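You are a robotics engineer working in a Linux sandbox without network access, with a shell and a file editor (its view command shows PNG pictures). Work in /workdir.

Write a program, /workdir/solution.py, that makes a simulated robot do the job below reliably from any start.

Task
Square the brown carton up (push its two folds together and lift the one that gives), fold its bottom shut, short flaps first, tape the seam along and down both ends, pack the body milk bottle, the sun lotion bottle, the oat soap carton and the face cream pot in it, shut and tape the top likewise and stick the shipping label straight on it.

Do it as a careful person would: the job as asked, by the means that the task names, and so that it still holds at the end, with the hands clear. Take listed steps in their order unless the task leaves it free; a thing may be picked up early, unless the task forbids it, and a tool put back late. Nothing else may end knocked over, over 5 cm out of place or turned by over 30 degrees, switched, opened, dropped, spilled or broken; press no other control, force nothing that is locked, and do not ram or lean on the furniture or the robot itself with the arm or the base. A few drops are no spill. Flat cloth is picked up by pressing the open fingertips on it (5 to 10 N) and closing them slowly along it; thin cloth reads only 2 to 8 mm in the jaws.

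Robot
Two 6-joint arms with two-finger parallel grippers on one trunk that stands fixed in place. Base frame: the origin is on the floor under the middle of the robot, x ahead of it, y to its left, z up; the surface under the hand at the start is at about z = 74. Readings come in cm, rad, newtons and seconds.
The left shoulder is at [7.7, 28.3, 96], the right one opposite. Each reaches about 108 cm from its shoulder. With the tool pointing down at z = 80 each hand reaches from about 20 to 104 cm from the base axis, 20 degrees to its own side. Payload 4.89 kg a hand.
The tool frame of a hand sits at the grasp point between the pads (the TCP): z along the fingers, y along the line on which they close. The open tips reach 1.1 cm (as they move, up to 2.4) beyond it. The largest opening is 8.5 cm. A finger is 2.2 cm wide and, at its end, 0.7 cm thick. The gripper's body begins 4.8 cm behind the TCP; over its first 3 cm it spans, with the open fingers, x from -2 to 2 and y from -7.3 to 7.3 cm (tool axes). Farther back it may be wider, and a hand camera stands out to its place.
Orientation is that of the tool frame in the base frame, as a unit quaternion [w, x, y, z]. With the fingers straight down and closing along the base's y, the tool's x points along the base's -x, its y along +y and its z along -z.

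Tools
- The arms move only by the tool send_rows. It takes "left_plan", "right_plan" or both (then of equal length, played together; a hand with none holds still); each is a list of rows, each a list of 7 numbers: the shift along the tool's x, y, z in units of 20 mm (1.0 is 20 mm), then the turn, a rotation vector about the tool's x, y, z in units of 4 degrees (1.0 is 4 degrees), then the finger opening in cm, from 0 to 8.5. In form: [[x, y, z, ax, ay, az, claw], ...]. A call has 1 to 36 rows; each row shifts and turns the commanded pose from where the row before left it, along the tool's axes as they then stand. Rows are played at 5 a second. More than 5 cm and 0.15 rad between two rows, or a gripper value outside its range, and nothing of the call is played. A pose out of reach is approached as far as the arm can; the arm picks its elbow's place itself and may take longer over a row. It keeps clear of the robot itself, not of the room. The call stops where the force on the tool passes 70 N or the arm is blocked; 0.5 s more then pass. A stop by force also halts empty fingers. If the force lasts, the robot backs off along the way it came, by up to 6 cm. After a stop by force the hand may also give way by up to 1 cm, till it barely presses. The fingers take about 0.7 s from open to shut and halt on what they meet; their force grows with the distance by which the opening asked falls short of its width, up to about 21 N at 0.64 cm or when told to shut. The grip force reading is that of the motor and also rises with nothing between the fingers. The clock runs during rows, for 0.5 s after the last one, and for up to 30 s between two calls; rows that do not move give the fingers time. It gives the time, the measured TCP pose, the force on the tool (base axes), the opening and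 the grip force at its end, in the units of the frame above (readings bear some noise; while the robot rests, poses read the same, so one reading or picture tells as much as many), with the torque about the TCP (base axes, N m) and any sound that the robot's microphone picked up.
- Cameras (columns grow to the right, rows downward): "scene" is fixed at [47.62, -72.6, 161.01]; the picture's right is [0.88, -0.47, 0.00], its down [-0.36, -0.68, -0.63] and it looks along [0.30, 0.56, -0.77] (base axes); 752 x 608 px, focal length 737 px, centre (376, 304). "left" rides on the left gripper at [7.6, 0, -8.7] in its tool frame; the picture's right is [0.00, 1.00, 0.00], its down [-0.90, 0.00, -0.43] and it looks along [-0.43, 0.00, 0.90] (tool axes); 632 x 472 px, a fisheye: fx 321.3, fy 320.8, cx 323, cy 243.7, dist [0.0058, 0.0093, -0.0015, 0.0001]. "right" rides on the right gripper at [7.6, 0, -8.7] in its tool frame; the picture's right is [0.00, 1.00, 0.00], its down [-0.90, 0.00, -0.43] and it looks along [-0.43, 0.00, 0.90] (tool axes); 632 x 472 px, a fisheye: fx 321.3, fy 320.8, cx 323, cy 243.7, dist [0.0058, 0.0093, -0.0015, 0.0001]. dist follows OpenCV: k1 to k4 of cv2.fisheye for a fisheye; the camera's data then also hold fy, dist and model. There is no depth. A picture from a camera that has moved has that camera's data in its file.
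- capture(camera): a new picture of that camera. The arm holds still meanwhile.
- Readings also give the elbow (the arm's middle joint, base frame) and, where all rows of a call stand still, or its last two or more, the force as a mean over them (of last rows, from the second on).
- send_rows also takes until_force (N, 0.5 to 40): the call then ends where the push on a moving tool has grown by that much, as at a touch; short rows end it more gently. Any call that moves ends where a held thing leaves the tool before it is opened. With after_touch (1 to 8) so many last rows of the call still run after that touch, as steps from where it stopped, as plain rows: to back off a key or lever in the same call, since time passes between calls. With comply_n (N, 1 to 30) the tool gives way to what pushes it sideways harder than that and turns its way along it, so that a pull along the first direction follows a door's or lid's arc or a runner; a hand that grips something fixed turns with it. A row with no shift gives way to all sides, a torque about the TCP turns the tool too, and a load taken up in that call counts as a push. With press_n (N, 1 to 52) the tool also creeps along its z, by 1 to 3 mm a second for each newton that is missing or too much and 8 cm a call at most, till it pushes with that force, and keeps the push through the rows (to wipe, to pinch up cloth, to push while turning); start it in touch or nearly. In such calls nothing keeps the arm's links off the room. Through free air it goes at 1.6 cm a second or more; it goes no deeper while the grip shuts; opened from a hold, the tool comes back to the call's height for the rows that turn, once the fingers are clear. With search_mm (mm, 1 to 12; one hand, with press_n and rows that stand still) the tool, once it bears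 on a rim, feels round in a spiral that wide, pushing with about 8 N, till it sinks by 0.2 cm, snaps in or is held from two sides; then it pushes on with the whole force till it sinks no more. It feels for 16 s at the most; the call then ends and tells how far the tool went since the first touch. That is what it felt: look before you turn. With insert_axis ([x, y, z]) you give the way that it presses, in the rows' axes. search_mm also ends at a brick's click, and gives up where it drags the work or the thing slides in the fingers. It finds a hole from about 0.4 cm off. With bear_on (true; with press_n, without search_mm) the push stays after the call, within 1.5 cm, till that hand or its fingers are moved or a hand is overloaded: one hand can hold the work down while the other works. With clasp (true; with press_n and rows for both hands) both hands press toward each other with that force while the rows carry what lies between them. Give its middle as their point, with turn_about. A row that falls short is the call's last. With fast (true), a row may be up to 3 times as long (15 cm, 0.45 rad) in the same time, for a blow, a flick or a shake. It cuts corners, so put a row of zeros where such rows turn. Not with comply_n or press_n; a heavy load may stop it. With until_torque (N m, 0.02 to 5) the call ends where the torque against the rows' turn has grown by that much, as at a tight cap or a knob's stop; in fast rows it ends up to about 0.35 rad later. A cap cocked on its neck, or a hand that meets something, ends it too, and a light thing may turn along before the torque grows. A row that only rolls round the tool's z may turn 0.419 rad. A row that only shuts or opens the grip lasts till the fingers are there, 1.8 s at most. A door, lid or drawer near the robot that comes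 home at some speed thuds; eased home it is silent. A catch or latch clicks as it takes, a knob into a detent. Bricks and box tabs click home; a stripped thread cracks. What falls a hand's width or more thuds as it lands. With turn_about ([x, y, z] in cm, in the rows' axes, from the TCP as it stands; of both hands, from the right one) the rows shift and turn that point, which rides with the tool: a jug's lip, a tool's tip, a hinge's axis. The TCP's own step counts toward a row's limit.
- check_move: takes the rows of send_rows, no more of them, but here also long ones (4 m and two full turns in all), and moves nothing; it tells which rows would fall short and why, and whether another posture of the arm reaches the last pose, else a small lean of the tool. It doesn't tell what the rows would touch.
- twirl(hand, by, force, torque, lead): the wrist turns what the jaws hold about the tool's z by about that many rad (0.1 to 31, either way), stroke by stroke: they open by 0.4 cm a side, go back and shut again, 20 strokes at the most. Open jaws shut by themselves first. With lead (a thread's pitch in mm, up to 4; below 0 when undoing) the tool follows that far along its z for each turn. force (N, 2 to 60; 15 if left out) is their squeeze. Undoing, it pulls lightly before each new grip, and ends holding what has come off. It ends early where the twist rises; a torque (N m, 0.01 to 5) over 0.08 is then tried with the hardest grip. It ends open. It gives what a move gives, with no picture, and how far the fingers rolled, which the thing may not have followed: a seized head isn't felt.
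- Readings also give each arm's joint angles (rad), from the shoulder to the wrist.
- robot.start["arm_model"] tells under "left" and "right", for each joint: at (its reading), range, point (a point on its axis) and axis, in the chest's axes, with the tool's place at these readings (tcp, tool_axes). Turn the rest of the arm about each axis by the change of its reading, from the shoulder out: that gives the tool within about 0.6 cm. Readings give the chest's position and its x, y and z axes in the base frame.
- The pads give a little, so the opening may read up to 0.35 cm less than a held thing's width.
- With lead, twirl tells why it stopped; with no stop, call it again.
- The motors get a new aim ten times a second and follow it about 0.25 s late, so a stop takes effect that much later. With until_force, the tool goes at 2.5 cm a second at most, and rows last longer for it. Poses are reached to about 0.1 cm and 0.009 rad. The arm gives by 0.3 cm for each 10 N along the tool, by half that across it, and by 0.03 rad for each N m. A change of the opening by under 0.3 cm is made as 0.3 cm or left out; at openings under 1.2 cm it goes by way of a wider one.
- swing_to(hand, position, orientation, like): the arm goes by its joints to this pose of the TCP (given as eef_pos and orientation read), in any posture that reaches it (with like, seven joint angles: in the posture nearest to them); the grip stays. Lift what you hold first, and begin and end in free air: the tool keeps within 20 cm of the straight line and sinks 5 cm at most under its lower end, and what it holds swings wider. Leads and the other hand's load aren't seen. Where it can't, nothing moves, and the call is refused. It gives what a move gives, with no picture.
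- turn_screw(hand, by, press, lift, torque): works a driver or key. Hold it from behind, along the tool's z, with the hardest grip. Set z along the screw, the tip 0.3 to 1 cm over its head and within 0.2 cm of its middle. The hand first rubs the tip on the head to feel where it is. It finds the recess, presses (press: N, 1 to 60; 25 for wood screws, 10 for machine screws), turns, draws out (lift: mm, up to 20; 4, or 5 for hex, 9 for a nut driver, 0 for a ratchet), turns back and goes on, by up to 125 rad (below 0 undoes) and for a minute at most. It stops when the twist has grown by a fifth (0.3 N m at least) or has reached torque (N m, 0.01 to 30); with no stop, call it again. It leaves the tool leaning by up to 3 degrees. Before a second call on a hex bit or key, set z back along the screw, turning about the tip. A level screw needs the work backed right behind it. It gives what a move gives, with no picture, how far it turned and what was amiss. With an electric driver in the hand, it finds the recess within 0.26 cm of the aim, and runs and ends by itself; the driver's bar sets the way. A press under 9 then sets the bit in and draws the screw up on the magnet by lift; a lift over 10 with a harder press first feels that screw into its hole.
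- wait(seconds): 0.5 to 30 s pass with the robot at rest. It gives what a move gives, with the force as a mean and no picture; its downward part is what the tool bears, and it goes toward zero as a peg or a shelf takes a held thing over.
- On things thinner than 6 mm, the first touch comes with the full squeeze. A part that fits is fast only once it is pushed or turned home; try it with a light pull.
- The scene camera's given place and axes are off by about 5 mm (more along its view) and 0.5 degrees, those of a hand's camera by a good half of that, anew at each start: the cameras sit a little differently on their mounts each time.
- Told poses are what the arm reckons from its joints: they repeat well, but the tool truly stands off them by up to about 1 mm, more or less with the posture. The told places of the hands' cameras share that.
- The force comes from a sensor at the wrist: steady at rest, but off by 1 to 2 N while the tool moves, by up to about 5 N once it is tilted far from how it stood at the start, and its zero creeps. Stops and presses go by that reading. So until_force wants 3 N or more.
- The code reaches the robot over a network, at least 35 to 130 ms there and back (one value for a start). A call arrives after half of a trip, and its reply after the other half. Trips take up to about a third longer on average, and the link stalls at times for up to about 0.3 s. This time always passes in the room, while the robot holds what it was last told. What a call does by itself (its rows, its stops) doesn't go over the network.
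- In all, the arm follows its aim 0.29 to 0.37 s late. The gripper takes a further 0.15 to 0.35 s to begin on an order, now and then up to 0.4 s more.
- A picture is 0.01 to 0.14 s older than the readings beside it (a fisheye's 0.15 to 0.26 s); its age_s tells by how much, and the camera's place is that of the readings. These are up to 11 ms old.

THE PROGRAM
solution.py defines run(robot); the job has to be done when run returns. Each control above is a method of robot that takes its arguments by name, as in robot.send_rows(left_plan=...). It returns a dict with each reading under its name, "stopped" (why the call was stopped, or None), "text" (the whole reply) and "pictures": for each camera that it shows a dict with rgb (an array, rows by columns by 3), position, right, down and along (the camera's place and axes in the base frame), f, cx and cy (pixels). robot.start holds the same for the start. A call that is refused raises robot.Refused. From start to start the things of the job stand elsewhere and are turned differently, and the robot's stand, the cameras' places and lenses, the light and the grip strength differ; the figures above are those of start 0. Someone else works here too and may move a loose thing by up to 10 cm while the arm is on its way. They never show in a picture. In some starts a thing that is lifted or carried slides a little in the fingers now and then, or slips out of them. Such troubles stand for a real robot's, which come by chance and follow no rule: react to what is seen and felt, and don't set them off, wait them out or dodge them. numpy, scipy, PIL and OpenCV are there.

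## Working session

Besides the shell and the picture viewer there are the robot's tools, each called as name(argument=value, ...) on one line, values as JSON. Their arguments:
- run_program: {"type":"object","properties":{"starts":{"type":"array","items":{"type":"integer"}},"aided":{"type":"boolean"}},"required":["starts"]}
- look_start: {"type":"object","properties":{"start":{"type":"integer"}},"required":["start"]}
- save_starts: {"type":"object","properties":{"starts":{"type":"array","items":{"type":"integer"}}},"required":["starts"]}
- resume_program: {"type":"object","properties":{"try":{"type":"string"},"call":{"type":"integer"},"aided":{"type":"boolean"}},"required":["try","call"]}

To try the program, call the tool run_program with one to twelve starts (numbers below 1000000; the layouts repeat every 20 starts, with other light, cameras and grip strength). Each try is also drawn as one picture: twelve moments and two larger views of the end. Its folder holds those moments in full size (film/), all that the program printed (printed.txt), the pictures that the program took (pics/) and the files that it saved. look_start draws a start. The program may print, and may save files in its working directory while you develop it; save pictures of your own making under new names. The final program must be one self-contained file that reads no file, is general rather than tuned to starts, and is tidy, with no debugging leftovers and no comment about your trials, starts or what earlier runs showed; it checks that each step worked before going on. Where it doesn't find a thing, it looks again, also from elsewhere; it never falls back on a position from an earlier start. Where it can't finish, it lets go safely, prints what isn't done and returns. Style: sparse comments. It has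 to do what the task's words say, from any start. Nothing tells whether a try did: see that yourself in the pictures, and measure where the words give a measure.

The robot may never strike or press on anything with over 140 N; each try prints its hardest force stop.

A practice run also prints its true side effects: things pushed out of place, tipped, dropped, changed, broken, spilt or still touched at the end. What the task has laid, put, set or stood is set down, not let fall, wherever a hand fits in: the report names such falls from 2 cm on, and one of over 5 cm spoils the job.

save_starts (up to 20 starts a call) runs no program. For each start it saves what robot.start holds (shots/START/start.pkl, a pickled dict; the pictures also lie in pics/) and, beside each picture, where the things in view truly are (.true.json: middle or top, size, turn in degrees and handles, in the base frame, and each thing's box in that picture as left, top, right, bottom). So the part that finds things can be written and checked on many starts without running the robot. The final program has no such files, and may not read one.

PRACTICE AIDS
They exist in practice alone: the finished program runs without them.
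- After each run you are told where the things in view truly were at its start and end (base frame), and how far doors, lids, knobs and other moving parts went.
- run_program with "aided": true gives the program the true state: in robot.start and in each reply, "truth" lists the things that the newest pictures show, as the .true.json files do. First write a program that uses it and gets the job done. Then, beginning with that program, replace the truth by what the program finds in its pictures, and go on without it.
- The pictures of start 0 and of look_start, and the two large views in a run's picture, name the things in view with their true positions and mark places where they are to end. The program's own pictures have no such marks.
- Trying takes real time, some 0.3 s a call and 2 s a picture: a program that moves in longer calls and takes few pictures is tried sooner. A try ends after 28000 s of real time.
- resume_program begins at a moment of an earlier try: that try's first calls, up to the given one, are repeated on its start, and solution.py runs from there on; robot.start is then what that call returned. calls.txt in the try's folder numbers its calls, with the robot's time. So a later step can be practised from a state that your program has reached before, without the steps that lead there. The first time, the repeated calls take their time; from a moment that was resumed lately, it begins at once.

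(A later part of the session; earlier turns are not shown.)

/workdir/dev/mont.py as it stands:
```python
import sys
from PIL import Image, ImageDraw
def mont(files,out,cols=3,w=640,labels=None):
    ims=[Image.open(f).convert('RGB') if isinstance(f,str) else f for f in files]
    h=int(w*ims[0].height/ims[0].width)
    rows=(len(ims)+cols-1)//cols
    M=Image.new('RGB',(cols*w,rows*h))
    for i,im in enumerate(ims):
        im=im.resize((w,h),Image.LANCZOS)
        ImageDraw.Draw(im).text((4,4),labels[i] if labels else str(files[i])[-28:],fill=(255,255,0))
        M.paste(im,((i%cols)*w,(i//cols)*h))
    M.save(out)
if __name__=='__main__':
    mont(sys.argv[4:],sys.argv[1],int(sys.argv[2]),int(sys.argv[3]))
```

View /workdir/view/ends.png

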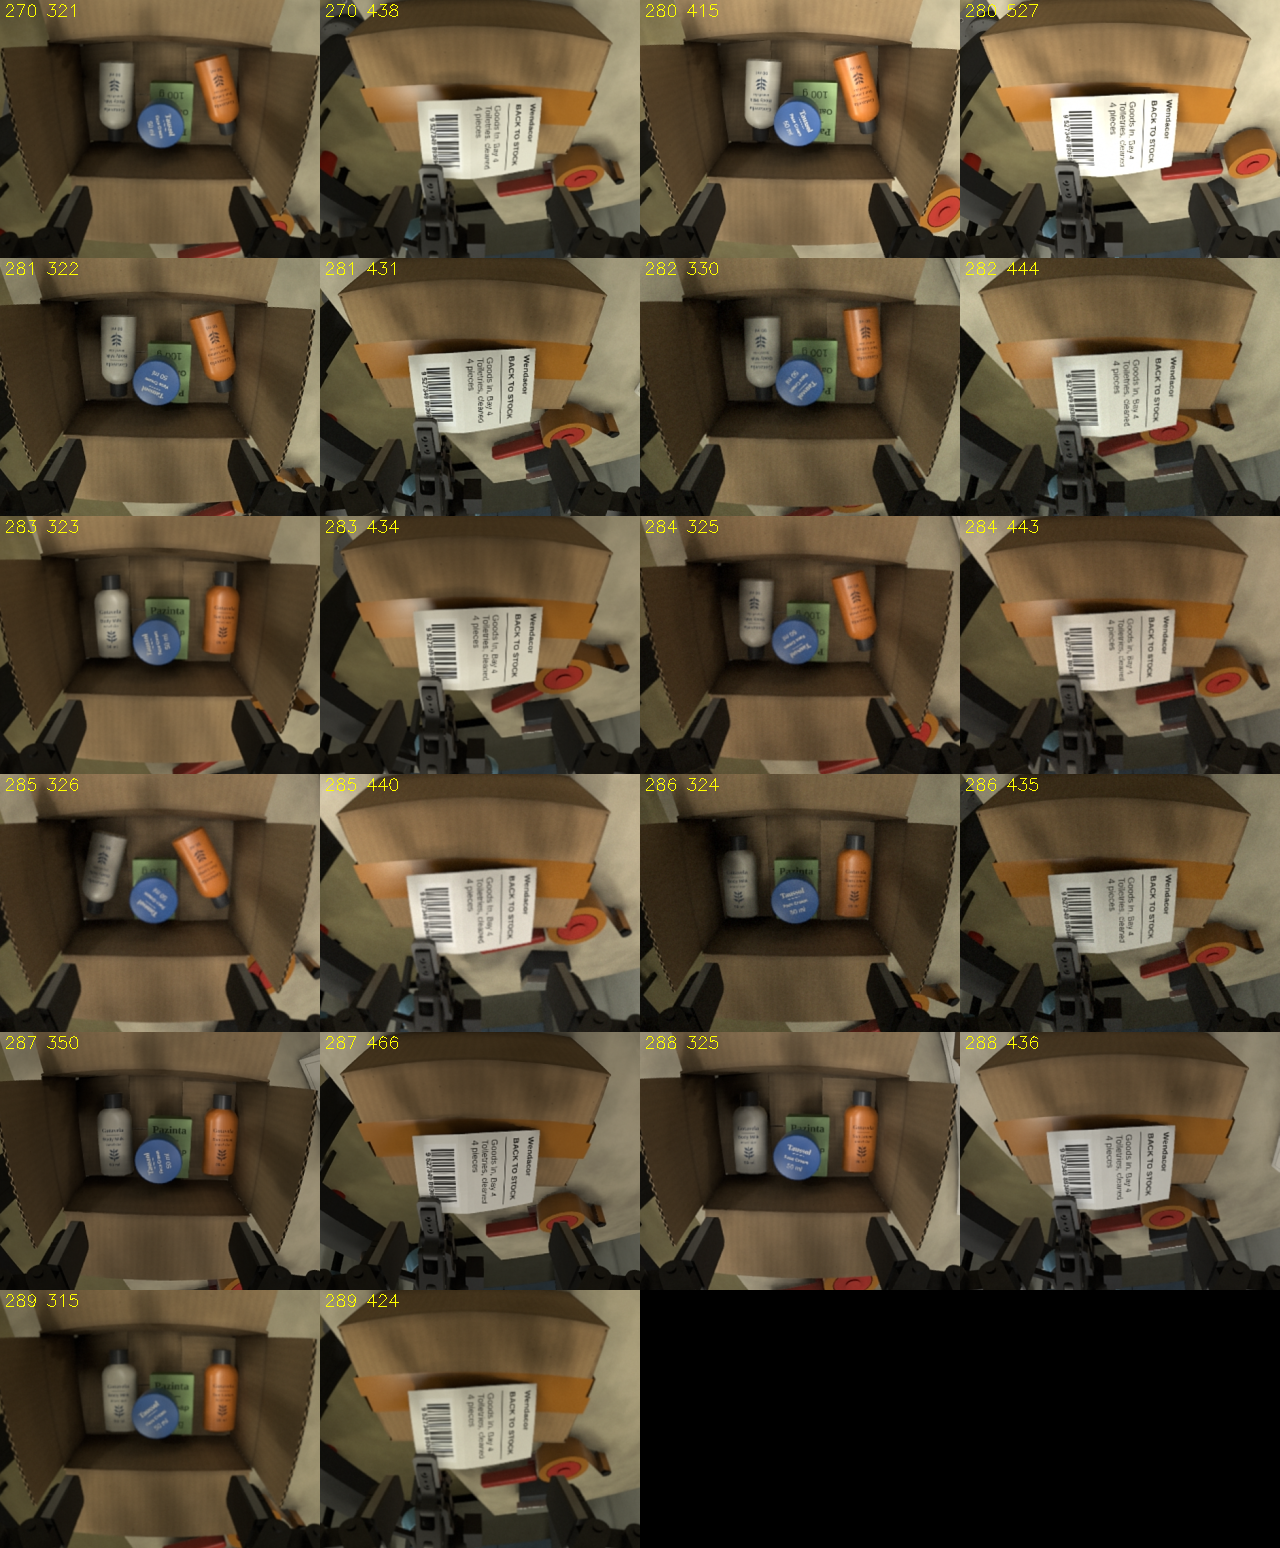

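View /workdir/view/legs.png

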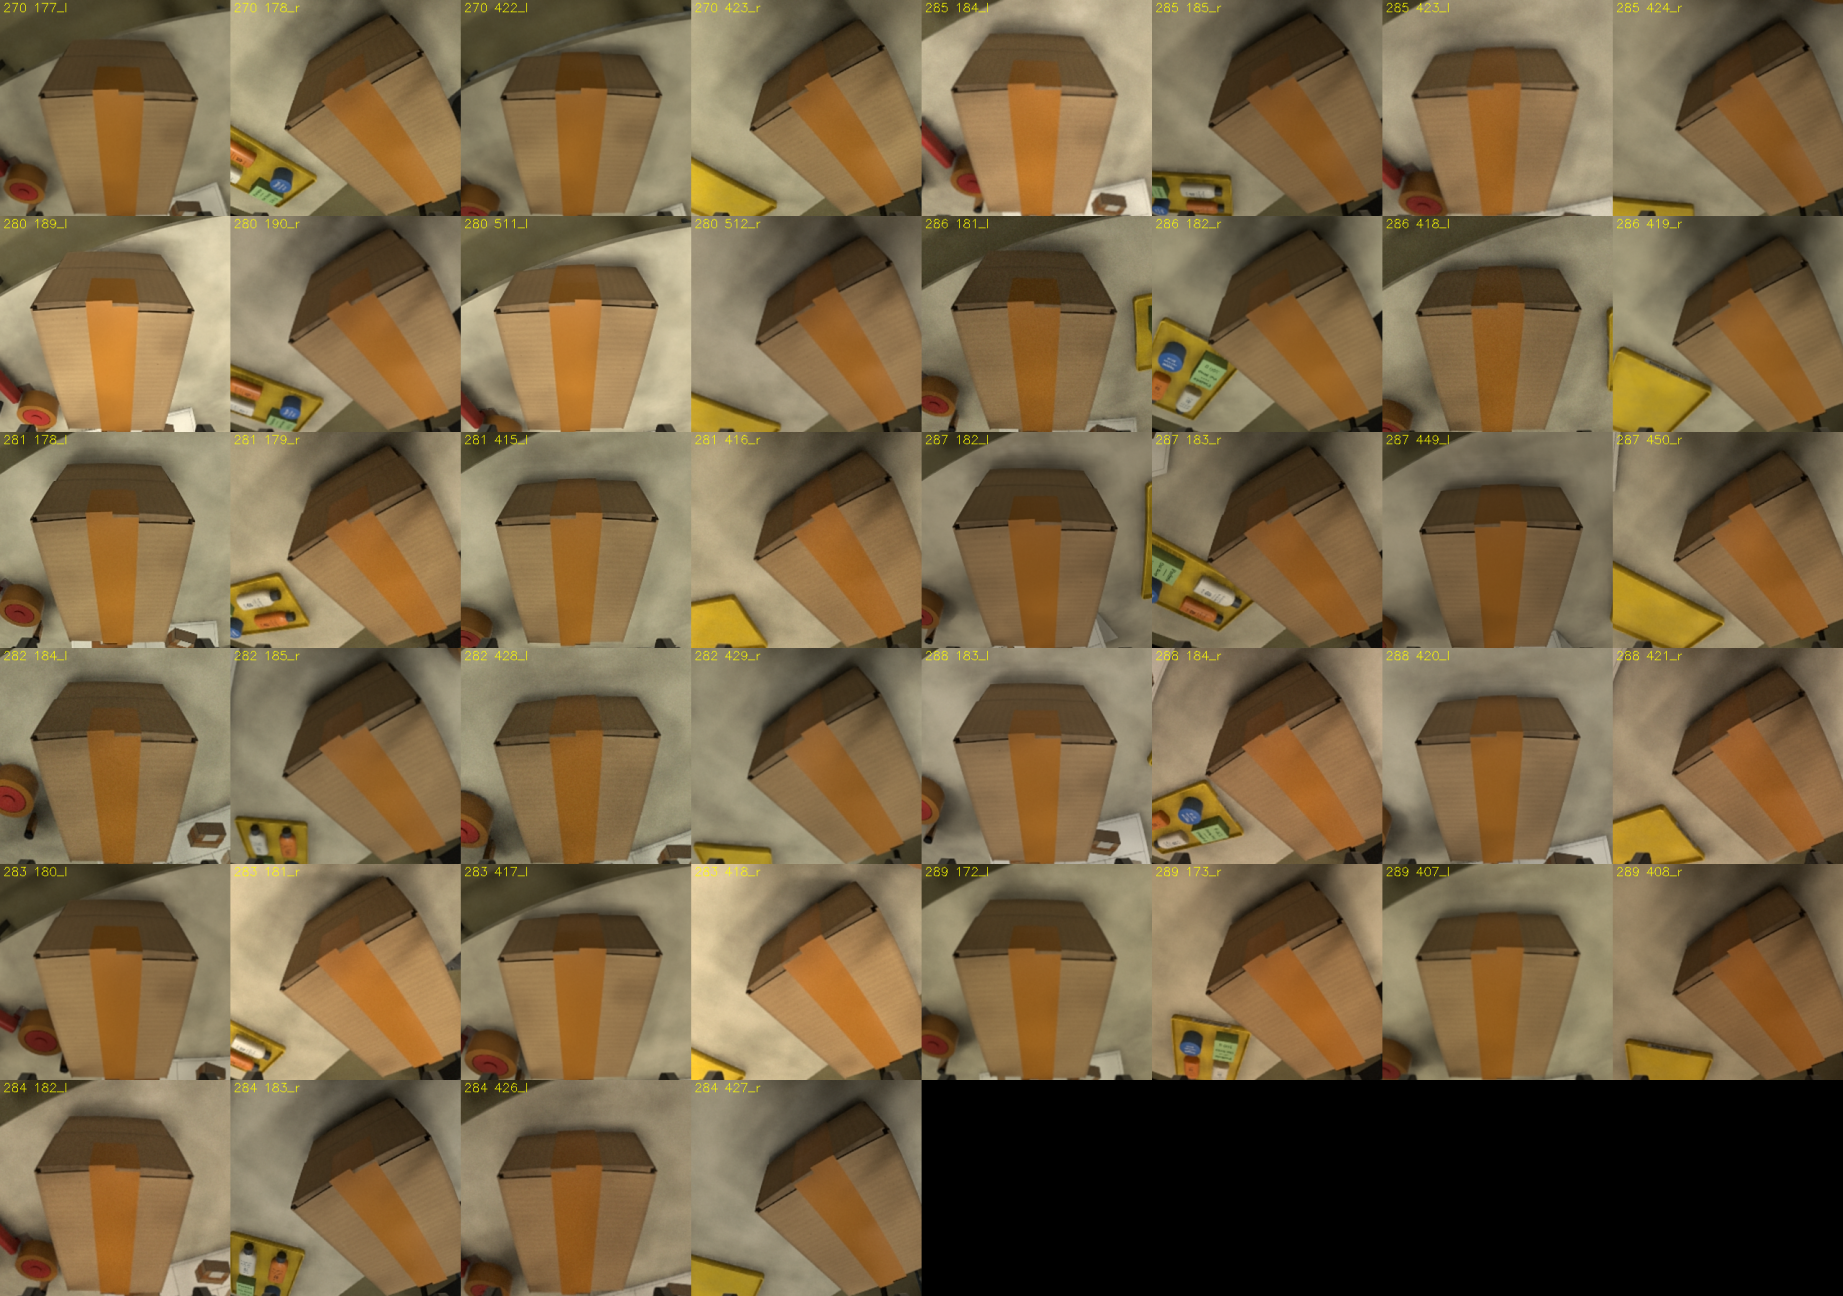

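```bash
cd /workdir && cat dev/ends.py; python3 dev/mont.py view/m.png 6 316 $(for d in runs/071_*; do ls $d/pics/*_left.png | tail -1; done)
```

```text
import sys,glob,json,os,re,numpy as np,cv2
run=sys.argv[1]
rows=[]
for d in sorted(glob.glob('runs/%s_start*'%run)):
    fs=sorted(glob.glob(d+'/pics/*_left.png'))
    info=[(f,json.load(open(f[:-4]+'.json'))) for f in fs]
    # last picture from inside (camera low, looking down over carton), label check picture
    inside=[f for f,j in info if 100<j['position'][2]<106 and j['along'][2]<-0.85 and abs(j['position'][1]-info[-2][1]['position'][1])<14]
    ims=[]
    for f in ([inside[-1]] if inside else [fs[0]])+[fs[-2]]:
        im=cv2.imread(f)[20:400,90:560]; im=cv2.resize(im,None,fx=.68,fy=.68,interpolation=cv2.INTER_AREA)
        cv2.putText(im,d.split('start')[1]+' '+os.path.basename(f)[:3],(4,16),0,.55,(0,255,255),1); ims.append(im)
    rows.append(np.hstack(ims))
if len(rows)%2: rows.append(rows[0]*0)
cv2.imwrite('view/ends.png',np.vstack([np.hstack(rows[i:i+2]) for i in range(0,len(rows),2)]))
```

View /workdir/view/m.png

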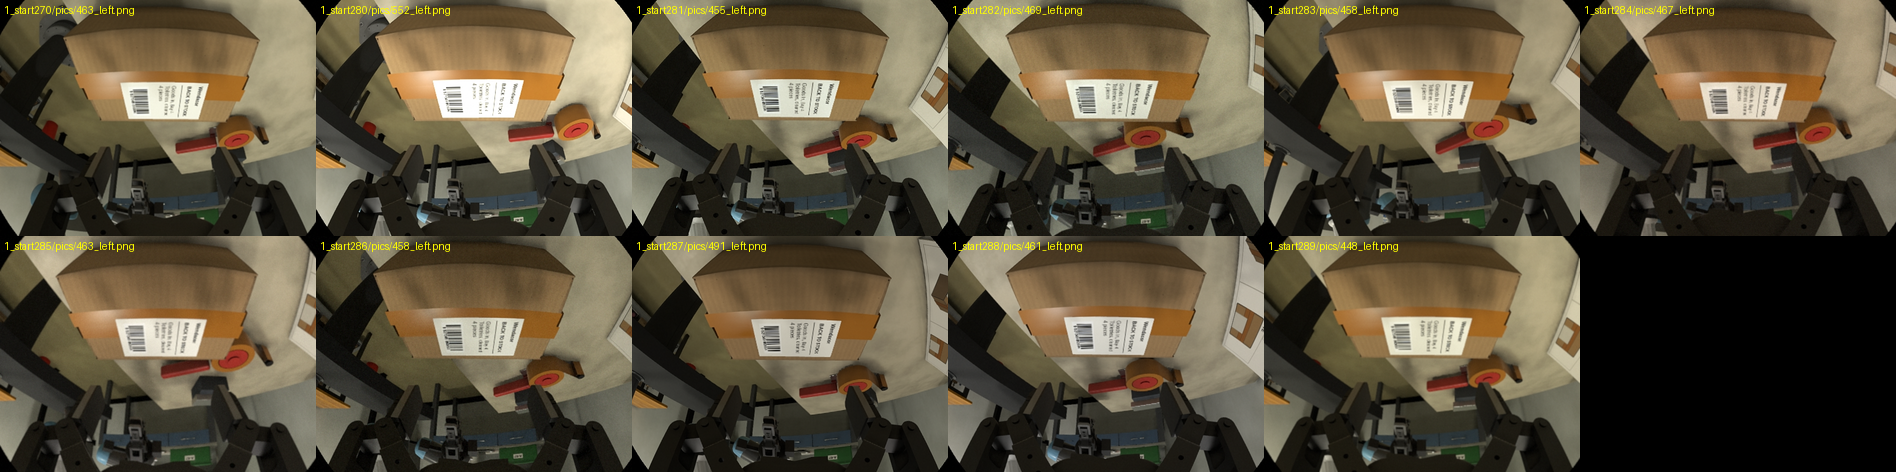

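run_program(starts=[290,291,292,293,294,295,296,297,298,299])

```text
start 290: the program ran to its end; ended at 865 s after 406 calls; force stops 0; side effects: none; picture: runs/072_start290/film.png
truly, at the start (base frame, cm): brown carton middle [74.5, 9.0, 74.2], turned -75.0 degrees; body milk bottle middle [87.5, 38.8, 75.7], turned -98.0 degrees; brown carton inside top [70.2, 7.8, 81.8], turned -75.0 degrees; sun lotion bottle middle [86.3, 30.5, 75.7], turned -98.0 degrees; oat soap carton middle [73.6, 40.9, 75.9], turned -98.0 degrees; face cream pot middle [72.4, 32.6, 76.4], turned -98.0 degrees; shipping label middle [77.4, -46.7, 81.5], turned -119.0 degrees; brown carton back bottom flap middle [69.9, -7.8, 75.1], turned to 0.0 degrees (shut 90.0, open 0.0); brown carton right bottom flap middle [71.2, -11.1, 74.4], turned to -0.0 degrees (shut 90.0, open 0.0); brown carton front bottom flap middle [66.0, 6.6, 74.2], turned to 0.0 degrees (shut 90.0, open 0.0); brown carton back wall middle [78.5, -5.5, 75.1], turned to 178.0 degrees (shut 90.0, open 0.0); brown carton left bottom flap middle [65.4, 10.1, 74.8], turned to 0.0 degrees (shut 90.0, open 0.0); brown carton right wall middle [79.4, -8.9, 74.4], turned to 2.0 degrees (shut 90.0, open 0.0); yellow kit tray middle [80.4, 35.6, 74.9], turned -98.0 degrees; red tape gun middle [77.5, -30.4, 76.9], turned 0.0 degrees; brown carton left wall middle [73.6, 12.4, 74.8], turned to 2.0 degrees (shut 90.0, open 0.0)
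truly, at the end (base frame, cm): brown carton middle [67.0, -6.7, 79.2], turned 160.0 degrees; shipping label middle [68.6, -2.2, 84.5], turned -110.0 degrees; brown carton back top flap middle [70.5, 4.3, 84.3], turned to 90.2 degrees (shut 90.0, open 0.0); brown carton front top flap middle [68.4, -3.2, 84.3], turned to 90.2 degrees (shut 90.0, open 0.0); brown carton left top flap middle [76.3, -2.1, 83.9], turned to 89.9 degrees (shut 90.0, open 0.0); brown carton right top flap middle [62.6, 3.3, 83.9], turned to 89.9 degrees (shut 90.0, open 0.0); brown carton back wall middle [71.8, 7.9, 79.2], turned to 92.4 degrees (shut 90.0, open 0.0); red tape gun middle [77.8, -30.5, 76.9], turned -1.0 degrees; brown carton left wall middle [79.9, -3.3, 79.2], turned to 87.6 degrees (shut 90.0, open 0.0); brown carton right wall middle [58.9, 4.5, 79.2], turned to 87.6 degrees (shut 90.0, open 0.0)
truly, parts that move: brown carton back bottom flap turns from 90 (shut) to 0 (open) degrees: 0 at the start, -0.5 to 90.3 on the way, 90 at the end; brown carton right bottom flap turns from 90 (shut) to 0 (open) degrees: -0 at the start, -0.3 to 148.7 on the way, 89.7 at the end; brown carton front bottom flap turns from 90 (shut) to 0 (open) degrees: 0 at the start, -0.8 to 90.3 on the way, 90 at the end; brown carton back wall turns from 90 (shut) to 0 (open) degrees: 178 at the start, 45 to 178 on the way, 92.4 at the end; brown carton left bottom flap turns from 90 (shut) to 0 (open) degrees: 0 at the start, -0.5 to 147.9 on the way, 89.7 at the end; brown carton right wall turns from 90 (shut) to 0 (open) degrees: 2 at the start, 2 to 135 on the way, 87.6 at the end; brown carton left wall turns from 90 (shut) to 0 (open) degrees: 2 at the start, 2 to 135 on the way, 87.6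 at the end; brown carton left top flap turns from 90 (shut) to 0 (open) degrees: 0 at the start, 0 to 146.2 on the way, 89.9 at the end
The carton is packed, taped and labelled.

start 291: the program ran to its end; ended at 904 s after 429 calls; force stops 0; side effects: none; picture: runs/072_start291/film.png
truly, at the start (base frame, cm): brown carton middle [64.4, 2.9, 74.2], turned -17.0 degrees; body milk bottle middle [72.9, 33.1, 75.7], turned 118.0 degrees; brown carton inside top [63.1, -1.4, 81.8], turned -17.0 degrees; sun lotion bottle middle [68.9, 40.6, 75.7], turned 118.0 degrees; oat soap carton middle [85.3, 39.7, 75.9], turned 118.0 degrees; face cream pot middle [81.3, 47.2, 76.4], turned 118.0 degrees; shipping label middle [64.6, -43.8, 81.5], turned -111.0 degrees; red tape gun middle [75.4, -24.7, 76.9], turned 21.0 degrees; yellow kit tray middle [76.7, 39.9, 74.9], turned 118.0 degrees; brown carton front bottom flap middle [61.8, -5.6, 74.2], turned to 0.0 degrees (shut 90.0, open 0.0); brown carton left bottom flap middle [58.6, -4.2, 74.8], turned to 0.0 degrees (shut 90.0, open 0.0); brown carton back bottom flap middle [76.2, -9.9, 75.1], turned to 0.0 degrees (shut 90.0, open 0.0); brown carton left top flap middle [63.4, 12.1, 74.8], turned to 0.0 degrees (shut 90.0, open 0.0); label feeder middle [67.0, -44.7, 77.7], turned -111.0 degrees; brown carton right bottom flap middle [79.7, -10.5, 74.4], turned to -0.0 degrees (shut 90.0, open 0.0); brown carton front top flap middle [66.9, 11.4, 74.2], turned to 0.0 degrees (shut 90.0, open 0.0)
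truly, at the end (base frame, cm): brown carton middle [56.9, -6.5, 79.2], turned 160.0 degrees; shipping label middle [58.6, -2.2, 84.5], turned -107.0 degrees; brown carton back top flap middle [60.3, 4.5, 84.3], turned to 90.2 degrees (shut 90.0, open 0.0); brown carton left top flap middle [66.2, -1.9, 83.9], turned to 90.0 degrees (shut 90.0, open 0.0); brown carton front top flap middle [58.3, -2.9, 84.3], turned to 90.3 degrees (shut 90.0, open 0.0); red tape gun middle [75.4, -24.6, 76.9], turned 23.0 degrees; brown carton back wall middle [61.7, 8.1, 79.2], turned to 92.5 degrees (shut 90.0, open 0.0); brown carton left wall middle [69.8, -3.1, 79.2], turned to 87.5 degrees (shut 90.0, open 0.0); brown carton right top flap middle [52.4, 3.5, 83.9], turned to 90.0 degrees (shut 90.0, open 0.0)
truly, parts that move: brown carton front bottom flap turns from 90 (shut) to 0 (open) degrees: 0 at the start, 0 to 90.3 on the way, 90 at the end; brown carton left bottom flap turns from 90 (shut) to 0 (open) degrees: 0 at the start, -0.4 to 150.1 on the way, 89.7 at the end; brown carton back bottom flap turns from 90 (shut) to 0 (open) degrees: 0 at the start, 0 to 90.3 on the way, 90 at the end; brown carton left top flap turns from 90 (shut) to 0 (open) degrees: 0 at the start, 0 to 147.7 on the way, 90 at the end; brown carton right bottom flap turns from 90 (shut) to 0 (open) degrees: -0 at the start, -0.2 to 149.6 on the way, 89.7 at the end; brown carton front top flap turns from 90 (shut) to 0 (open) degrees: 0 at the start, -106.3 to 90.3 on the way, 90.3 at the end; brown carton back wall turns from 90 (shut) to 0 (open) degrees: 178 at the start, 45 to 178 on the way, 92.5 at the end; brown carton left wall turns from 90 (shut) to 0 (open) degrees: 2 at the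 start, 2 to 135 on the way, 87.5 at the end
The carton is packed, taped and labelled.

start 292: the program ran to its end; ended at 869 s after 417 calls; force stops 0; side effects: none; picture: runs/072_start292/film.png
truly, at the start (base frame, cm): brown carton middle [68.0, 2.2, 74.2], turned -66.0 degrees; body milk bottle middle [74.5, 43.0, 75.7], turned 27.0 degrees; brown carton inside top [63.9, 0.4, 81.8], turned -66.0 degrees; sun lotion bottle middle [82.0, 46.8, 75.7], turned 27.0 degrees; oat soap carton middle [80.9, 30.5, 75.9], turned 27.0 degrees; face cream pot middle [88.4, 34.3, 76.4], turned 27.0 degrees; shipping label middle [69.8, -46.6, 81.5], turned -110.0 degrees; brown carton back bottom flap middle [66.0, -15.1, 75.1], turned to 0.0 degrees (shut 90.0, open 0.0); brown carton right bottom flap middle [67.8, -18.1, 74.4], turned to -0.0 degrees (shut 90.0, open 0.0); brown carton back wall middle [74.1, -11.5, 75.1], turned to 178.0 degrees (shut 90.0, open 0.0); brown carton right wall middle [75.5, -14.7, 74.4], turned to 2.0 degrees (shut 90.0, open 0.0); brown carton front bottom flap middle [59.9, -1.4, 74.2], turned to 0.0 degrees (shut 90.0, open 0.0); brown carton left bottom flap middle [58.8, 2.0, 74.8], turned to 0.0 degrees (shut 90.0, open 0.0); red tape gun middle [79.6, -28.5, 76.9], turned -2.0 degrees; yellow kit tray middle [81.3, 39.0, 74.9], turned 27.0 degrees; brown carton back top flap middle [82.2, -7.9, 75.1], turned to 0.0 degrees (shut 90.0, open 0.0)
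truly, at the end (base frame, cm): brown carton middle [62.9, -7.0, 79.2], turned 161.0 degrees; shipping label middle [64.3, -2.6, 84.5], turned -109.0 degrees; brown carton back top flap middle [66.1, 4.1, 84.3], turned to 90.3 degrees (shut 90.0, open 0.0); brown carton front top flap middle [64.2, -3.4, 84.3], turned to 90.3 degrees (shut 90.0, open 0.0); brown carton left top flap middle [72.0, -2.2, 83.9], turned to 90.0 degrees (shut 90.0, open 0.0); brown carton right top flap middle [58.2, 2.9, 83.9], turned to 90.0 degrees (shut 90.0, open 0.0); brown carton back wall middle [67.3, 7.7, 79.2], turned to 92.4 degrees (shut 90.0, open 0.0); red tape gun middle [79.9, -28.1, 76.9], turned -2.0 degrees; brown carton left wall middle [75.7, -3.2, 79.2], turned to 87.6 degrees (shut 90.0, open 0.0)
truly, parts that move: brown carton back bottom flap turns from 90 (shut) to 0 (open) degrees: 0 at the start, 0 to 90.4 on the way, 90 at the end; brown carton right bottom flap turns from 90 (shut) to 0 (open) degrees: -0 at the start, -0.4 to 149.8 on the way, 89.7 at the end; brown carton back wall turns from 90 (shut) to 0 (open) degrees: 178 at the start, 45 to 178 on the way, 92.4 at the end; brown carton right wall turns from 90 (shut) to 0 (open) degrees: 2 at the start, 2 to 135 on the way, 87.6 at the end; brown carton front bottom flap turns from 90 (shut) to 0 (open) degrees: 0 at the start, 0 to 90.3 on the way, 90 at the end; brown carton left bottom flap turns from 90 (shut) to 0 (open) degrees: 0 at the start, -0.8 to 150.5 on the way, 89.7 at the end; brown carton back top flap turns from 90 (shut) to 0 (open) degrees: 0 at the start, -105.5 to 90.3 on the way, 90.3 at the end; brown carton left wall turns from 90 (shut) to 0 (open) degrees: 2 at the start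, 2 to 135 on the way, 87.6 at the end
The carton is packed, taped and labelled.

start 293: the program ran to its end; ended at 928 s after 436 calls; force stops 0; side effects: none; picture: runs/072_start293/film.png
truly, at the start (base frame, cm): body milk bottle middle [71.8, 36.1, 75.7], turned -152.0 degrees; brown carton inside top [66.0, 8.9, 81.8], turned -111.0 degrees; sun lotion bottle middle [64.4, 32.2, 75.7], turned -152.0 degrees; oat soap carton middle [65.2, 48.5, 75.9], turned -152.0 degrees; face cream pot middle [57.8, 44.6, 76.4], turned -152.0 degrees; shipping label middle [66.9, -48.3, 81.5], turned -92.0 degrees; brown carton back bottom flap middle [56.6, -3.6, 75.1], turned to 0.0 degrees (shut 90.0, open 0.0); yellow kit tray middle [65.0, 39.9, 74.9], turned -152.0 degrees; brown carton back wall middle [64.9, -6.7, 75.1], turned to 178.0 degrees (shut 90.0, open 0.0); brown carton right wall middle [63.7, -10.0, 74.4], turned to 2.0 degrees (shut 90.0, open 0.0); brown carton left bottom flap middle [63.5, 13.6, 74.8], turned to 0.0 degrees (shut 90.0, open 0.0); brown carton front bottom flap middle [61.9, 10.5, 74.2], turned to 0.0 degrees (shut 90.0, open 0.0); brown carton back top flap middle [73.2, -9.8, 75.1], turned to 0.0 degrees (shut 90.0, open 0.0); brown carton left wall middle [71.4, 10.6, 74.8], turned to 2.0 degrees (shut 90.0, open 0.0); brown carton front top flap middle [78.5, 4.2, 74.2], turned to 0.0 degrees (shut 90.0, open 0.0); brown carton left top flap middle [79.4, 7.6, 74.8], turned to 0.0 degrees (shut 90.0, open 0.0)
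truly, at the end (base frame, cm): brown carton middle [57.8, -6.7, 79.2], turned 159.0 degrees; shipping label middle [59.6, -2.0, 84.5], turned -112.0 degrees; brown carton back top flap middle [61.3, 4.2, 84.3], turned to 90.3 degrees (shut 90.0, open 0.0); brown carton left top flap middle [67.0, -2.2, 83.9], turned to 90.0 degrees (shut 90.0, open 0.0); brown carton front top flap middle [59.1, -3.2, 84.3], turned to 90.2 degrees (shut 90.0, open 0.0); red tape gun middle [64.9, -30.3, 76.9], turned -7.0 degrees; brown carton back wall middle [62.7, 7.8, 79.2], turned to 92.3 degrees (shut 90.0, open 0.0); brown carton left wall middle [70.7, -3.4, 79.2], turned to 87.7 degrees (shut 90.0, open 0.0); brown carton right top flap middle [53.4, 3.3, 83.9], turned to 90.0 degrees (shut 90.0, open 0.0)
truly, parts that move: brown carton back bottom flap turns from 90 (shut) to 0 (open) degrees: 0 at the start, 0 to 90.3 on the way, 90 at the end; brown carton back wall turns from 90 (shut) to 0 (open) degrees: 178 at the start, 45 to 178 on the way, 92.3 at the end; brown carton right wall turns from 90 (shut) to 0 (open) degrees: 2 at the start, 2 to 135 on the way, 87.7 at the end; brown carton left bottom flap turns from 90 (shut) to 0 (open) degrees: 0 at the start, -0.2 to 149.1 on the way, 89.7 at the end; brown carton front bottom flap turns from 90 (shut) to 0 (open) degrees: 0 at the start, 0 to 90.3 on the way, 90 at the end; brown carton back top flap turns from 90 (shut) to 0 (open) degrees: 0 at the start, -106.1 to 90.3 on the way, 90.3 at the end; brown carton left wall turns from 90 (shut) to 0 (open) degrees: 2 at the start, 2 to 135 on the way, 87.7 at the end; brown carton front top flap turns from 90 (shut) to 0 (open) degrees: 0 at the start, -105.2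 to 90.3 on the way, 90.2 at the end
Trying again: the face cream pot doesn't go in
The carton is packed, taped and labelled.

start 294: the program ran to its end; ended at 878 s after 409 calls; force stops 0; side effects: none; picture: runs/072_start294/film.png
truly, at the start (base frame, cm): body milk bottle middle [64.3, 30.5, 75.7], turned 81.0 degrees; brown carton inside top [59.0, 6.4, 81.8], turned -127.0 degrees; sun lotion bottle middle [65.6, 38.8, 75.7], turned 81.0 degrees; oat soap carton middle [78.2, 28.3, 75.9], turned 81.0 degrees; face cream pot middle [79.5, 36.6, 76.4], turned 81.0 degrees; shipping label middle [63.9, -44.1, 81.5], turned -127.0 degrees; yellow kit tray middle [71.4, 33.6, 74.9], turned 81.0 degrees; brown carton back top flap middle [60.8, -13.6, 75.1], turned to 0.0 degrees (shut 90.0, open 0.0); brown carton left bottom flap middle [57.8, 11.6, 74.8], turned to 0.0 degrees (shut 90.0, open 0.0); brown carton right top flap middle [58.4, -16.2, 74.4], turned to -0.0 degrees (shut 90.0, open 0.0); red tape gun middle [65.0, -27.3, 76.9], turned -9.0 degrees; brown carton back wall middle [53.6, -8.3, 75.1], turned to 178.0 degrees (shut 90.0, open 0.0); brown carton front bottom flap middle [55.4, 9.0, 74.2], turned to 0.0 degrees (shut 90.0, open 0.0); brown carton right wall middle [51.5, -11.2, 74.4], turned to 2.0 degrees (shut 90.0, open 0.0); brown carton front top flap middle [69.7, -1.6, 74.2], turned to 0.0 degrees (shut 90.0, open 0.0); brown carton back bottom flap middle [46.5, -3.1, 75.1], turned to 0.0 degrees (shut 90.0, open 0.0)
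truly, at the end (base frame, cm): brown carton middle [57.5, -7.1, 79.2], turned 160.0 degrees; shipping label middle [59.1, -2.8, 84.5], turned -110.0 degrees; brown carton back top flap middle [60.9, 3.9, 84.3], turned to 90.3 degrees (shut 90.0, open 0.0); brown carton left top flap middle [66.8, -2.4, 83.9], turned to 90.0 degrees (shut 90.0, open 0.0); brown carton front top flap middle [58.8, -3.5, 84.3], turned to 90.3 degrees (shut 90.0, open 0.0); red tape gun middle [65.1, -27.1, 76.9], turned -9.0 degrees; brown carton back wall middle [62.2, 7.5, 79.2], turned to 92.2 degrees (shut 90.0, open 0.0); brown carton right top flap middle [53.0, 2.8, 83.9], turned to 90.0 degrees (shut 90.0, open 0.0); brown carton left wall middle [70.4, -3.6, 79.2], turned to 87.8 degrees (shut 90.0, open 0.0)
truly, parts that move: brown carton back top flap turns from 90 (shut) to 0 (open) degrees: 0 at the start, -104.9 to 90.3 on the way, 90.3 at the end; brown carton left bottom flap turns from 90 (shut) to 0 (open) degrees: 0 at the start, -0.4 to 151.3 on the way, 89.7 at the end; brown carton right top flap turns from 90 (shut) to 0 (open) degrees: -0 at the start, -0 to 147.1 on the way, 90 at the end; brown carton back wall turns from 90 (shut) to 0 (open) degrees: 178 at the start, 45 to 178 on the way, 92.2 at the end; brown carton front bottom flap turns from 90 (shut) to 0 (open) degrees: 0 at the start, 0 to 90.4 on the way, 90 at the end; brown carton right wall turns from 90 (shut) to 0 (open) degrees: 2 at the start, 2 to 135 on the way, 87.8 at the end; brown carton front top flap turns from 90 (shut) to 0 (open) degrees: 0 at the start, -107.1 to 90.3 on the way, 90.3 at the end; brown carton back bottom flap turns from 90 (shut) to 0 (open) degrees: 0 at the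 start, 0 to 90.4 on the way, 90 at the end
The carton is packed, taped and labelled.

start 295: the program ran to its end; ended at 885 s after 409 calls; force stops 0; side effects: none; picture: runs/072_start295/film.png
truly, at the start (base frame, cm): brown carton middle [68.7, 20.7, 74.2], turned -86.0 degrees; body milk bottle middle [74.7, 42.4, 75.7], turned -179.0 degrees; brown carton inside top [64.3, 20.4, 81.8], turned -86.0 degrees; sun lotion bottle middle [66.3, 42.2, 75.7], turned -179.0 degrees; oat soap carton middle [74.5, 56.4, 75.9], turned -179.0 degrees; face cream pot middle [66.1, 56.3, 76.4], turned -179.0 degrees; shipping label middle [61.3, -32.3, 81.5], turned -108.0 degrees; brown carton back bottom flap middle [60.8, 5.1, 75.1], turned to 0.0 degrees (shut 90.0, open 0.0); brown carton back wall middle [69.7, 5.7, 75.1], turned to 178.0 degrees (shut 90.0, open 0.0); red tape gun middle [74.5, -11.4, 76.9], turned -7.0 degrees; yellow kit tray middle [70.4, 48.8, 74.9], turned -179.0 degrees; brown carton front bottom flap middle [59.9, 20.1, 74.2], turned to 0.0 degrees (shut 90.0, open 0.0); brown carton back top flap middle [78.6, 6.3, 75.1], turned to 0.0 degrees (shut 90.0, open 0.0); brown carton left bottom flap middle [60.0, 23.6, 74.8], turned to 0.0 degrees (shut 90.0, open 0.0); brown carton left wall middle [68.5, 24.2, 74.8], turned to 2.0 degrees (shut 90.0, open 0.0); label feeder middle [63.6, -33.1, 77.7], turned -108.0 degrees
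truly, at the end (base frame, cm): brown carton middle [57.5, 1.1, 79.2], turned 161.0 degrees; shipping label middle [59.1, 5.4, 84.5], turned -109.0 degrees; brown carton back top flap middle [60.7, 12.2, 84.3], turned to 90.2 degrees (shut 90.0, open 0.0); brown carton left top flap middle [66.7, 5.9, 83.9], turned to 90.0 degrees (shut 90.0, open 0.0); brown carton front top flap middle [58.8, 4.7, 84.3], turned to 90.3 degrees (shut 90.0, open 0.0); brown carton back wall middle [62.0, 15.8, 79.2], turned to 92.6 degrees (shut 90.0, open 0.0); brown carton right top flap middle [52.8, 11.0, 83.9], turned to 90.0 degrees (shut 90.0, open 0.0); brown carton left wall middle [70.3, 4.8, 79.2], turned to 87.4 degrees (shut 90.0, open 0.0); label feeder middle [63.6, -33.1, 77.7], turned -108.0 degrees; red tape gun middle [74.7, -11.2, 76.9], turned -7.0 degrees
truly, parts that move: brown carton back bottom flap turns from 90 (shut) to 0 (open) degrees: 0 at the start, 0 to 90.3 on the way, 90 at the end; brown carton back wall turns from 90 (shut) to 0 (open) degrees: 178 at the start, 45 to 178 on the way, 92.6 at the end; brown carton front bottom flap turns from 90 (shut) to 0 (open) degrees: 0 at the start, 0 to 90.3 on the way, 90 at the end; brown carton back top flap turns from 90 (shut) to 0 (open) degrees: 0 at the start, -105.4 to 90.3 on the way, 90.2 at the end; brown carton left bottom flap turns from 90 (shut) to 0 (open) degrees: 0 at the start, -0.3 to 148.8 on the way, 89.7 at the end; brown carton left wall turns from 90 (shut) to 0 (open) degrees: 2 at the start, 2 to 135 on the way, 87.4 at the end; brown carton left top flap turns from 90 (shut) to 0 (open) degrees: 0 at the start, 0 to 147.8 on the way, 90 at the end; brown carton front top flap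 turns from 90 (shut) to 0 (open) degrees: 0 at the start, -105.3 to 90.3 on the way, 90.3 at the end
The carton is packed, taped and labelled.

start 296: the program ran to its end; ended at 949 s after 450 calls; force stops 0; side effects: none; picture: runs/072_start296/film.png
truly, at the start (base frame, cm): brown carton middle [58.9, 8.6, 74.2], turned -12.0 degrees; body milk bottle middle [50.2, 44.4, 75.7], turned -1.0 degrees; brown carton inside top [57.9, 4.2, 81.8], turned -12.0 degrees; sun lotion bottle middle [58.6, 44.3, 75.7], turned -1.0 degrees; oat soap carton middle [49.9, 30.4, 75.9], turned -1.0 degrees; face cream pot middle [58.3, 30.2, 76.4], turned -1.0 degrees; shipping label middle [56.8, -47.2, 81.5], turned -120.0 degrees; yellow kit tray middle [54.3, 37.8, 74.9], turned -1.0 degrees; brown carton front bottom flap middle [57.0, -0.1, 74.2], turned to 0.0 degrees (shut 90.0, open 0.0); brown carton back bottom flap middle [71.6, -3.3, 75.1], turned to 0.0 degrees (shut 90.0, open 0.0); brown carton left bottom flap middle [53.6, 1.0, 74.8], turned to 0.0 degrees (shut 90.0, open 0.0); brown carton right bottom flap middle [75.1, -3.7, 74.4], turned to -0.0 degrees (shut 90.0, open 0.0); brown carton left wall middle [55.4, 9.3, 74.8], turned to 2.0 degrees (shut 90.0, open 0.0); brown carton back wall middle [73.5, 5.4, 75.1], turned to 178.0 degrees (shut 90.0, open 0.0); red tape gun middle [67.2, -24.4, 76.9], turned -22.0 degrees; brown carton left top flap middle [57.2, 17.6, 74.8], turned to 0.0 degrees (shut 90.0, open 0.0)
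truly, at the end (base frame, cm): brown carton middle [56.8, -6.6, 79.2], turned 159.0 degrees; shipping label middle [58.5, -2.2, 84.5], turned -110.0 degrees; brown carton back top flap middle [60.3, 4.4, 84.3], turned to 90.3 degrees (shut 90.0, open 0.0); brown carton left top flap middle [66.1, -2.1, 83.9], turned to 90.0 degrees (shut 90.0, open 0.0); brown carton front top flap middle [58.2, -3.1, 84.3], turned to 90.3 degrees (shut 90.0, open 0.0); red tape gun middle [67.5, -23.8, 76.9], turned -22.0 degrees; brown carton back wall middle [61.6, 8.0, 79.2], turned to 92.5 degrees (shut 90.0, open 0.0); brown carton right top flap middle [52.4, 3.4, 83.9], turned to 90.0 degrees (shut 90.0, open 0.0); brown carton left wall middle [69.7, -3.3, 79.2], turned to 87.5 degrees (shut 90.0, open 0.0)
truly, parts that move: brown carton front bottom flap turns from 90 (shut) to 0 (open) degrees: 0 at the start, 0 to 90.3 on the way, 90 at the end; brown carton back bottom flap turns from 90 (shut) to 0 (open) degrees: 0 at the start, -0.9 to 90.3 on the way, 90 at the end; brown carton left bottom flap turns from 90 (shut) to 0 (open) degrees: 0 at the start, -0.3 to 149.5 on the way, 89.7 at the end; brown carton right bottom flap turns from 90 (shut) to 0 (open) degrees: -0 at the start, -0.4 to 149.7 on the way, 89.7 at the end; brown carton left wall turns from 90 (shut) to 0 (open) degrees: 2 at the start, 2 to 135 on the way, 87.5 at the end; brown carton back wall turns from 90 (shut) to 0 (open) degrees: 178 at the start, 45 to 178 on the way, 92.5 at the end; brown carton left top flap turns from 90 (shut) to 0 (open) degrees: 0 at the start, 0 to 147.5 on the way, 90 at the end; brown carton back top flap turns from 90 (shut) to 0 (open) degrees: 0 at the start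, -106.6 to 90.3 on the way, 90.3 at the end
Trying again: the thing slipped out of the fingers
The carton is packed, taped and labelled.

start 297: the program ran to its end; ended at 916 s after 423 calls; force stops 0; side effects: none; picture: runs/072_start297/film.png
truly, at the start (base frame, cm): brown carton middle [66.0, 16.7, 74.2], turned 9.0 degrees; body milk bottle middle [86.6, 52.1, 75.7], turned -89.0 degrees; brown carton inside top [66.7, 12.3, 81.8], turned 9.0 degrees; sun lotion bottle middle [86.7, 43.7, 75.7], turned -89.0 degrees; oat soap carton middle [72.6, 52.0, 75.9], turned -89.0 degrees; face cream pot middle [72.7, 43.6, 76.4], turned -89.0 degrees; shipping label middle [65.8, -34.5, 81.5], turned -102.0 degrees; red tape gun middle [72.0, -15.5, 76.9], turned -5.0 degrees; brown carton left bottom flap middle [63.8, 7.8, 74.8], turned to 0.0 degrees (shut 90.0, open 0.0); brown carton front bottom flap middle [67.4, 8.0, 74.2], turned to 0.0 degrees (shut 90.0, open 0.0); yellow kit tray middle [80.1, 47.9, 74.9], turned -89.0 degrees; brown carton left wall middle [62.5, 16.2, 74.8], turned to 2.0 degrees (shut 90.0, open 0.0); label feeder middle [68.2, -35.0, 77.7], turned -102.0 degrees; brown carton front top flap middle [64.7, 25.5, 74.2], turned to 0.0 degrees (shut 90.0, open 0.0); brown carton left top flap middle [61.2, 24.6, 74.8], turned to 0.0 degrees (shut 90.0, open 0.0); brown carton back top flap middle [79.5, 27.8, 75.1], turned to 0.0 degrees (shut 90.0, open 0.0)
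truly, at the end (base frame, cm): brown carton middle [57.2, -3.9, 79.2], turned 160.0 degrees; shipping label middle [58.5, 0.3, 84.5], turned -108.0 degrees; brown carton back top flap middle [60.5, 7.1, 84.3], turned to 90.3 degrees (shut 90.0, open 0.0); brown carton left top flap middle [66.4, 0.7, 83.9], turned to 90.0 degrees (shut 90.0, open 0.0); brown carton back wall middle [61.8, 10.7, 79.2], turned to 92.5 degrees (shut 90.0, open 0.0); red tape gun middle [72.1, -15.3, 76.9], turned -6.0 degrees; brown carton front top flap middle [58.5, -0.3, 84.3], turned to 90.3 degrees (shut 90.0, open 0.0); brown carton right top flap middle [52.6, 6.0, 83.9], turned to 90.0 degrees (shut 90.0, open 0.0); label feeder middle [68.2, -35.0, 77.7], turned -102.0 degrees; brown carton left wall middle [70.0, -0.4, 79.2], turned to 87.5 degrees (shut 90.0, open 0.0)
truly, parts that move: brown carton left bottom flap turns from 90 (shut) to 0 (open) degrees: 0 at the start, 0 to 149.1 on the way, 89.7 at the end; brown carton front bottom flap turns from 90 (shut) to 0 (open) degrees: 0 at the start, 0 to 90.3 on the way, 90 at the end; brown carton left wall turns from 90 (shut) to 0 (open) degrees: 2 at the start, 2 to 134.6 on the way, 87.5 at the end; brown carton front top flap turns from 90 (shut) to 0 (open) degrees: 0 at the start, -106.6 to 90.3 on the way, 90.3 at the end; brown carton left top flap turns from 90 (shut) to 0 (open) degrees: 0 at the start, 0 to 147.7 on the way, 90 at the end; brown carton back top flap turns from 90 (shut) to 0 (open) degrees: 0 at the start, -105.8 to 90.3 on the way, 90.3 at the end; brown carton back wall turns from 90 (shut) to 0 (open) degrees: 178 at the start, 45.4 to 178 on the way, 92.5 at the end; brown carton back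 bottom flap turns from 90 (shut) to 0 (open) degrees: 0 at the start, 0 to 90.4 on the way, 90 at the end
The carton is packed, taped and labelled.

start 298: the program ran to its end; ended at 906 s after 406 calls; force stops 0; side effects: none; picture: runs/072_start298/film.png
truly, at the start (base frame, cm): brown carton middle [54.8, 6.2, 74.2], turned -90.0 degrees; body milk bottle middle [53.1, 27.8, 75.7], turned 111.0 degrees; brown carton inside top [50.3, 6.2, 81.8], turned -90.0 degrees; sun lotion bottle middle [50.1, 35.7, 75.7], turned 111.0 degrees; oat soap carton middle [66.2, 32.9, 75.9], turned 111.0 degrees; face cream pot middle [63.2, 40.7, 76.4], turned 111.0 degrees; shipping label middle [56.3, -44.0, 81.5], turned -90.0 degrees; yellow kit tray middle [57.7, 34.1, 74.9], turned 111.0 degrees; brown carton back top flap middle [63.7, -8.8, 75.1], turned to 0.0 degrees (shut 90.0, open 0.0); brown carton back wall middle [54.8, -8.8, 75.1], turned to 178.0 degrees (shut 90.0, open 0.0); brown carton right wall middle [54.8, -12.3, 74.4], turned to 2.0 degrees (shut 90.0, open 0.0); red tape gun middle [56.8, -29.5, 76.9], turned 0.0 degrees; brown carton right bottom flap middle [46.3, -12.3, 74.4], turned to -0.0 degrees (shut 90.0, open 0.0); brown carton back bottom flap middle [45.9, -8.8, 75.1], turned to 0.0 degrees (shut 90.0, open 0.0); brown carton front top flap middle [63.7, 6.2, 74.2], turned to 0.0 degrees (shut 90.0, open 0.0); brown carton left wall middle [54.8, 9.7, 74.8], turned to 2.0 degrees (shut 90.0, open 0.0)
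truly, at the end (base frame, cm): brown carton middle [57.9, -7.1, 79.2], turned 159.0 degrees; shipping label middle [59.5, -2.7, 84.5], turned -111.0 degrees; brown carton back top flap middle [61.3, 3.9, 84.3], turned to 90.3 degrees (shut 90.0, open 0.0); brown carton left top flap middle [67.1, -2.5, 83.9], turned to 90.0 degrees (shut 90.0, open 0.0); brown carton front top flap middle [59.2, -3.5, 84.3], turned to 90.3 degrees (shut 90.0, open 0.0); brown carton right top flap middle [53.4, 3.0, 83.9], turned to 90.0 degrees (shut 90.0, open 0.0); brown carton back wall middle [62.7, 7.5, 79.2], turned to 92.5 degrees (shut 90.0, open 0.0); red tape gun middle [56.9, -29.5, 76.9], turned 1.0 degrees; brown carton left wall middle [70.8, -3.7, 79.2], turned to 87.5 degrees (shut 90.0, open 0.0)
truly, parts that move: brown carton back top flap turns from 90 (shut) to 0 (open) degrees: 0 at the start, -105.6 to 90.3 on the way, 90.3 at the end; brown carton back wall turns from 90 (shut) to 0 (open) degrees: 178 at the start, 45.7 to 178 on the way, 92.5 at the end; brown carton right wall turns from 90 (shut) to 0 (open) degrees: 2 at the start, 2 to 134.3 on the way, 87.5 at the end; brown carton right bottom flap turns from 90 (shut) to 0 (open) degrees: -0 at the start, -0.1 to 149 on the way, 89.7 at the end; brown carton back bottom flap turns from 90 (shut) to 0 (open) degrees: 0 at the start, 0 to 90.3 on the way, 90 at the end; brown carton front top flap turns from 90 (shut) to 0 (open) degrees: 0 at the start, -105.7 to 90.3 on the way, 90.3 at the end; brown carton left wall turns from 90 (shut) to 0 (open) degrees: 2 at the start, 2 to 134.3 on the way, 87.5 at the end; brown carton left bottom flap turns from 90 (shut) to 0 (open) degrees: 0 at the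 start, -0.1 to 149.8 on the way, 89.7 at the end
The carton is packed, taped and labelled.

start 299: the program ran to its end; ended at 851 s after 411 calls; force stops 0; side effects: none; picture: runs/072_start299/film.png
truly, at the start (base frame, cm): brown carton middle [54.8, 6.2, 74.2], turned -90.0 degrees; body milk bottle middle [60.8, 31.9, 75.7], turned 95.0 degrees; brown carton inside top [50.3, 6.2, 81.8], turned -90.0 degrees; sun lotion bottle middle [60.1, 40.3, 75.7], turned 95.0 degrees; oat soap carton middle [74.8, 33.2, 75.9], turned 95.0 degrees; face cream pot middle [74.1, 41.6, 76.4], turned 95.0 degrees; shipping label middle [56.3, -44.0, 81.5], turned -90.0 degrees; yellow kit tray middle [67.0, 36.7, 74.9], turned 95.0 degrees; brown carton back wall middle [54.8, -8.8, 75.1], turned to 178.0 degrees (shut 90.0, open 0.0); brown carton back top flap middle [63.7, -8.8, 75.1], turned to 0.0 degrees (shut 90.0, open 0.0); brown carton right wall middle [54.8, -12.3, 74.4], turned to 2.0 degrees (shut 90.0, open 0.0); brown carton back bottom flap middle [45.9, -8.8, 75.1], turned to 0.0 degrees (shut 90.0, open 0.0); brown carton right top flap middle [63.3, -12.3, 74.4], turned to -0.0 degrees (shut 90.0, open 0.0); brown carton right bottom flap middle [46.3, -12.3, 74.4], turned to -0.0 degrees (shut 90.0, open 0.0); brown carton left wall middle [54.8, 9.7, 74.8], turned to 2.0 degrees (shut 90.0, open 0.0); brown carton front top flap middle [63.7, 6.2, 74.2], turned to 0.0 degrees (shut 90.0, open 0.0)
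truly, at the end (base frame, cm): brown carton middle [56.9, -6.6, 79.2], turned 158.0 degrees; shipping label middle [58.7, -2.2, 84.5], turned -113.0 degrees; brown carton back top flap middle [60.6, 4.4, 84.3], turned to 90.3 degrees (shut 90.0, open 0.0); brown carton left top flap middle [66.3, -2.2, 83.9], turned to 90.0 degrees (shut 90.0, open 0.0); brown carton front top flap middle [58.3, -3.0, 84.3], turned to 90.3 degrees (shut 90.0, open 0.0); brown carton back wall middle [62.0, 7.9, 79.2], turned to 92.5 degrees (shut 90.0, open 0.0); brown carton right top flap middle [52.7, 3.5, 83.9], turned to 90.3 degrees (shut 90.0, open 0.0); red tape gun middle [56.9, -29.2, 76.9], turned 0.0 degrees; brown carton left wall middle [69.9, -3.5, 79.2], turned to 87.5 degrees (shut 90.0, open 0.0)
truly, parts that move: brown carton back wall turns from 90 (shut) to 0 (open) degrees: 178 at the start, 45 to 178 on the way, 92.5 at the end; brown carton back top flap turns from 90 (shut) to 0 (open) degrees: 0 at the start, -105.5 to 90.3 on the way, 90.3 at the end; brown carton right wall turns from 90 (shut) to 0 (open) degrees: 2 at the start, 2 to 135 on the way, 87.5 at the end; brown carton back bottom flap turns from 90 (shut) to 0 (open) degrees: 0 at the start, 0 to 90.3 on the way, 90 at the end; brown carton right top flap turns from 90 (shut) to 0 (open) degrees: -0 at the start, -0 to 148.9 on the way, 90.3 at the end; brown carton right bottom flap turns from 90 (shut) to 0 (open) degrees: -0 at the start, -0.1 to 148.7 on the way, 89.7 at the end; brown carton left wall turns from 90 (shut) to 0 (open) degrees: 2 at the start, 2 to 135 on the way, 87.5 at the end; brown carton front top flap turns from 90 (shut) to 0 (open) degrees: 0 at the start, -107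 to 90.3 on the way, 90.3 at the end
The carton is packed, taped and labelled.
```

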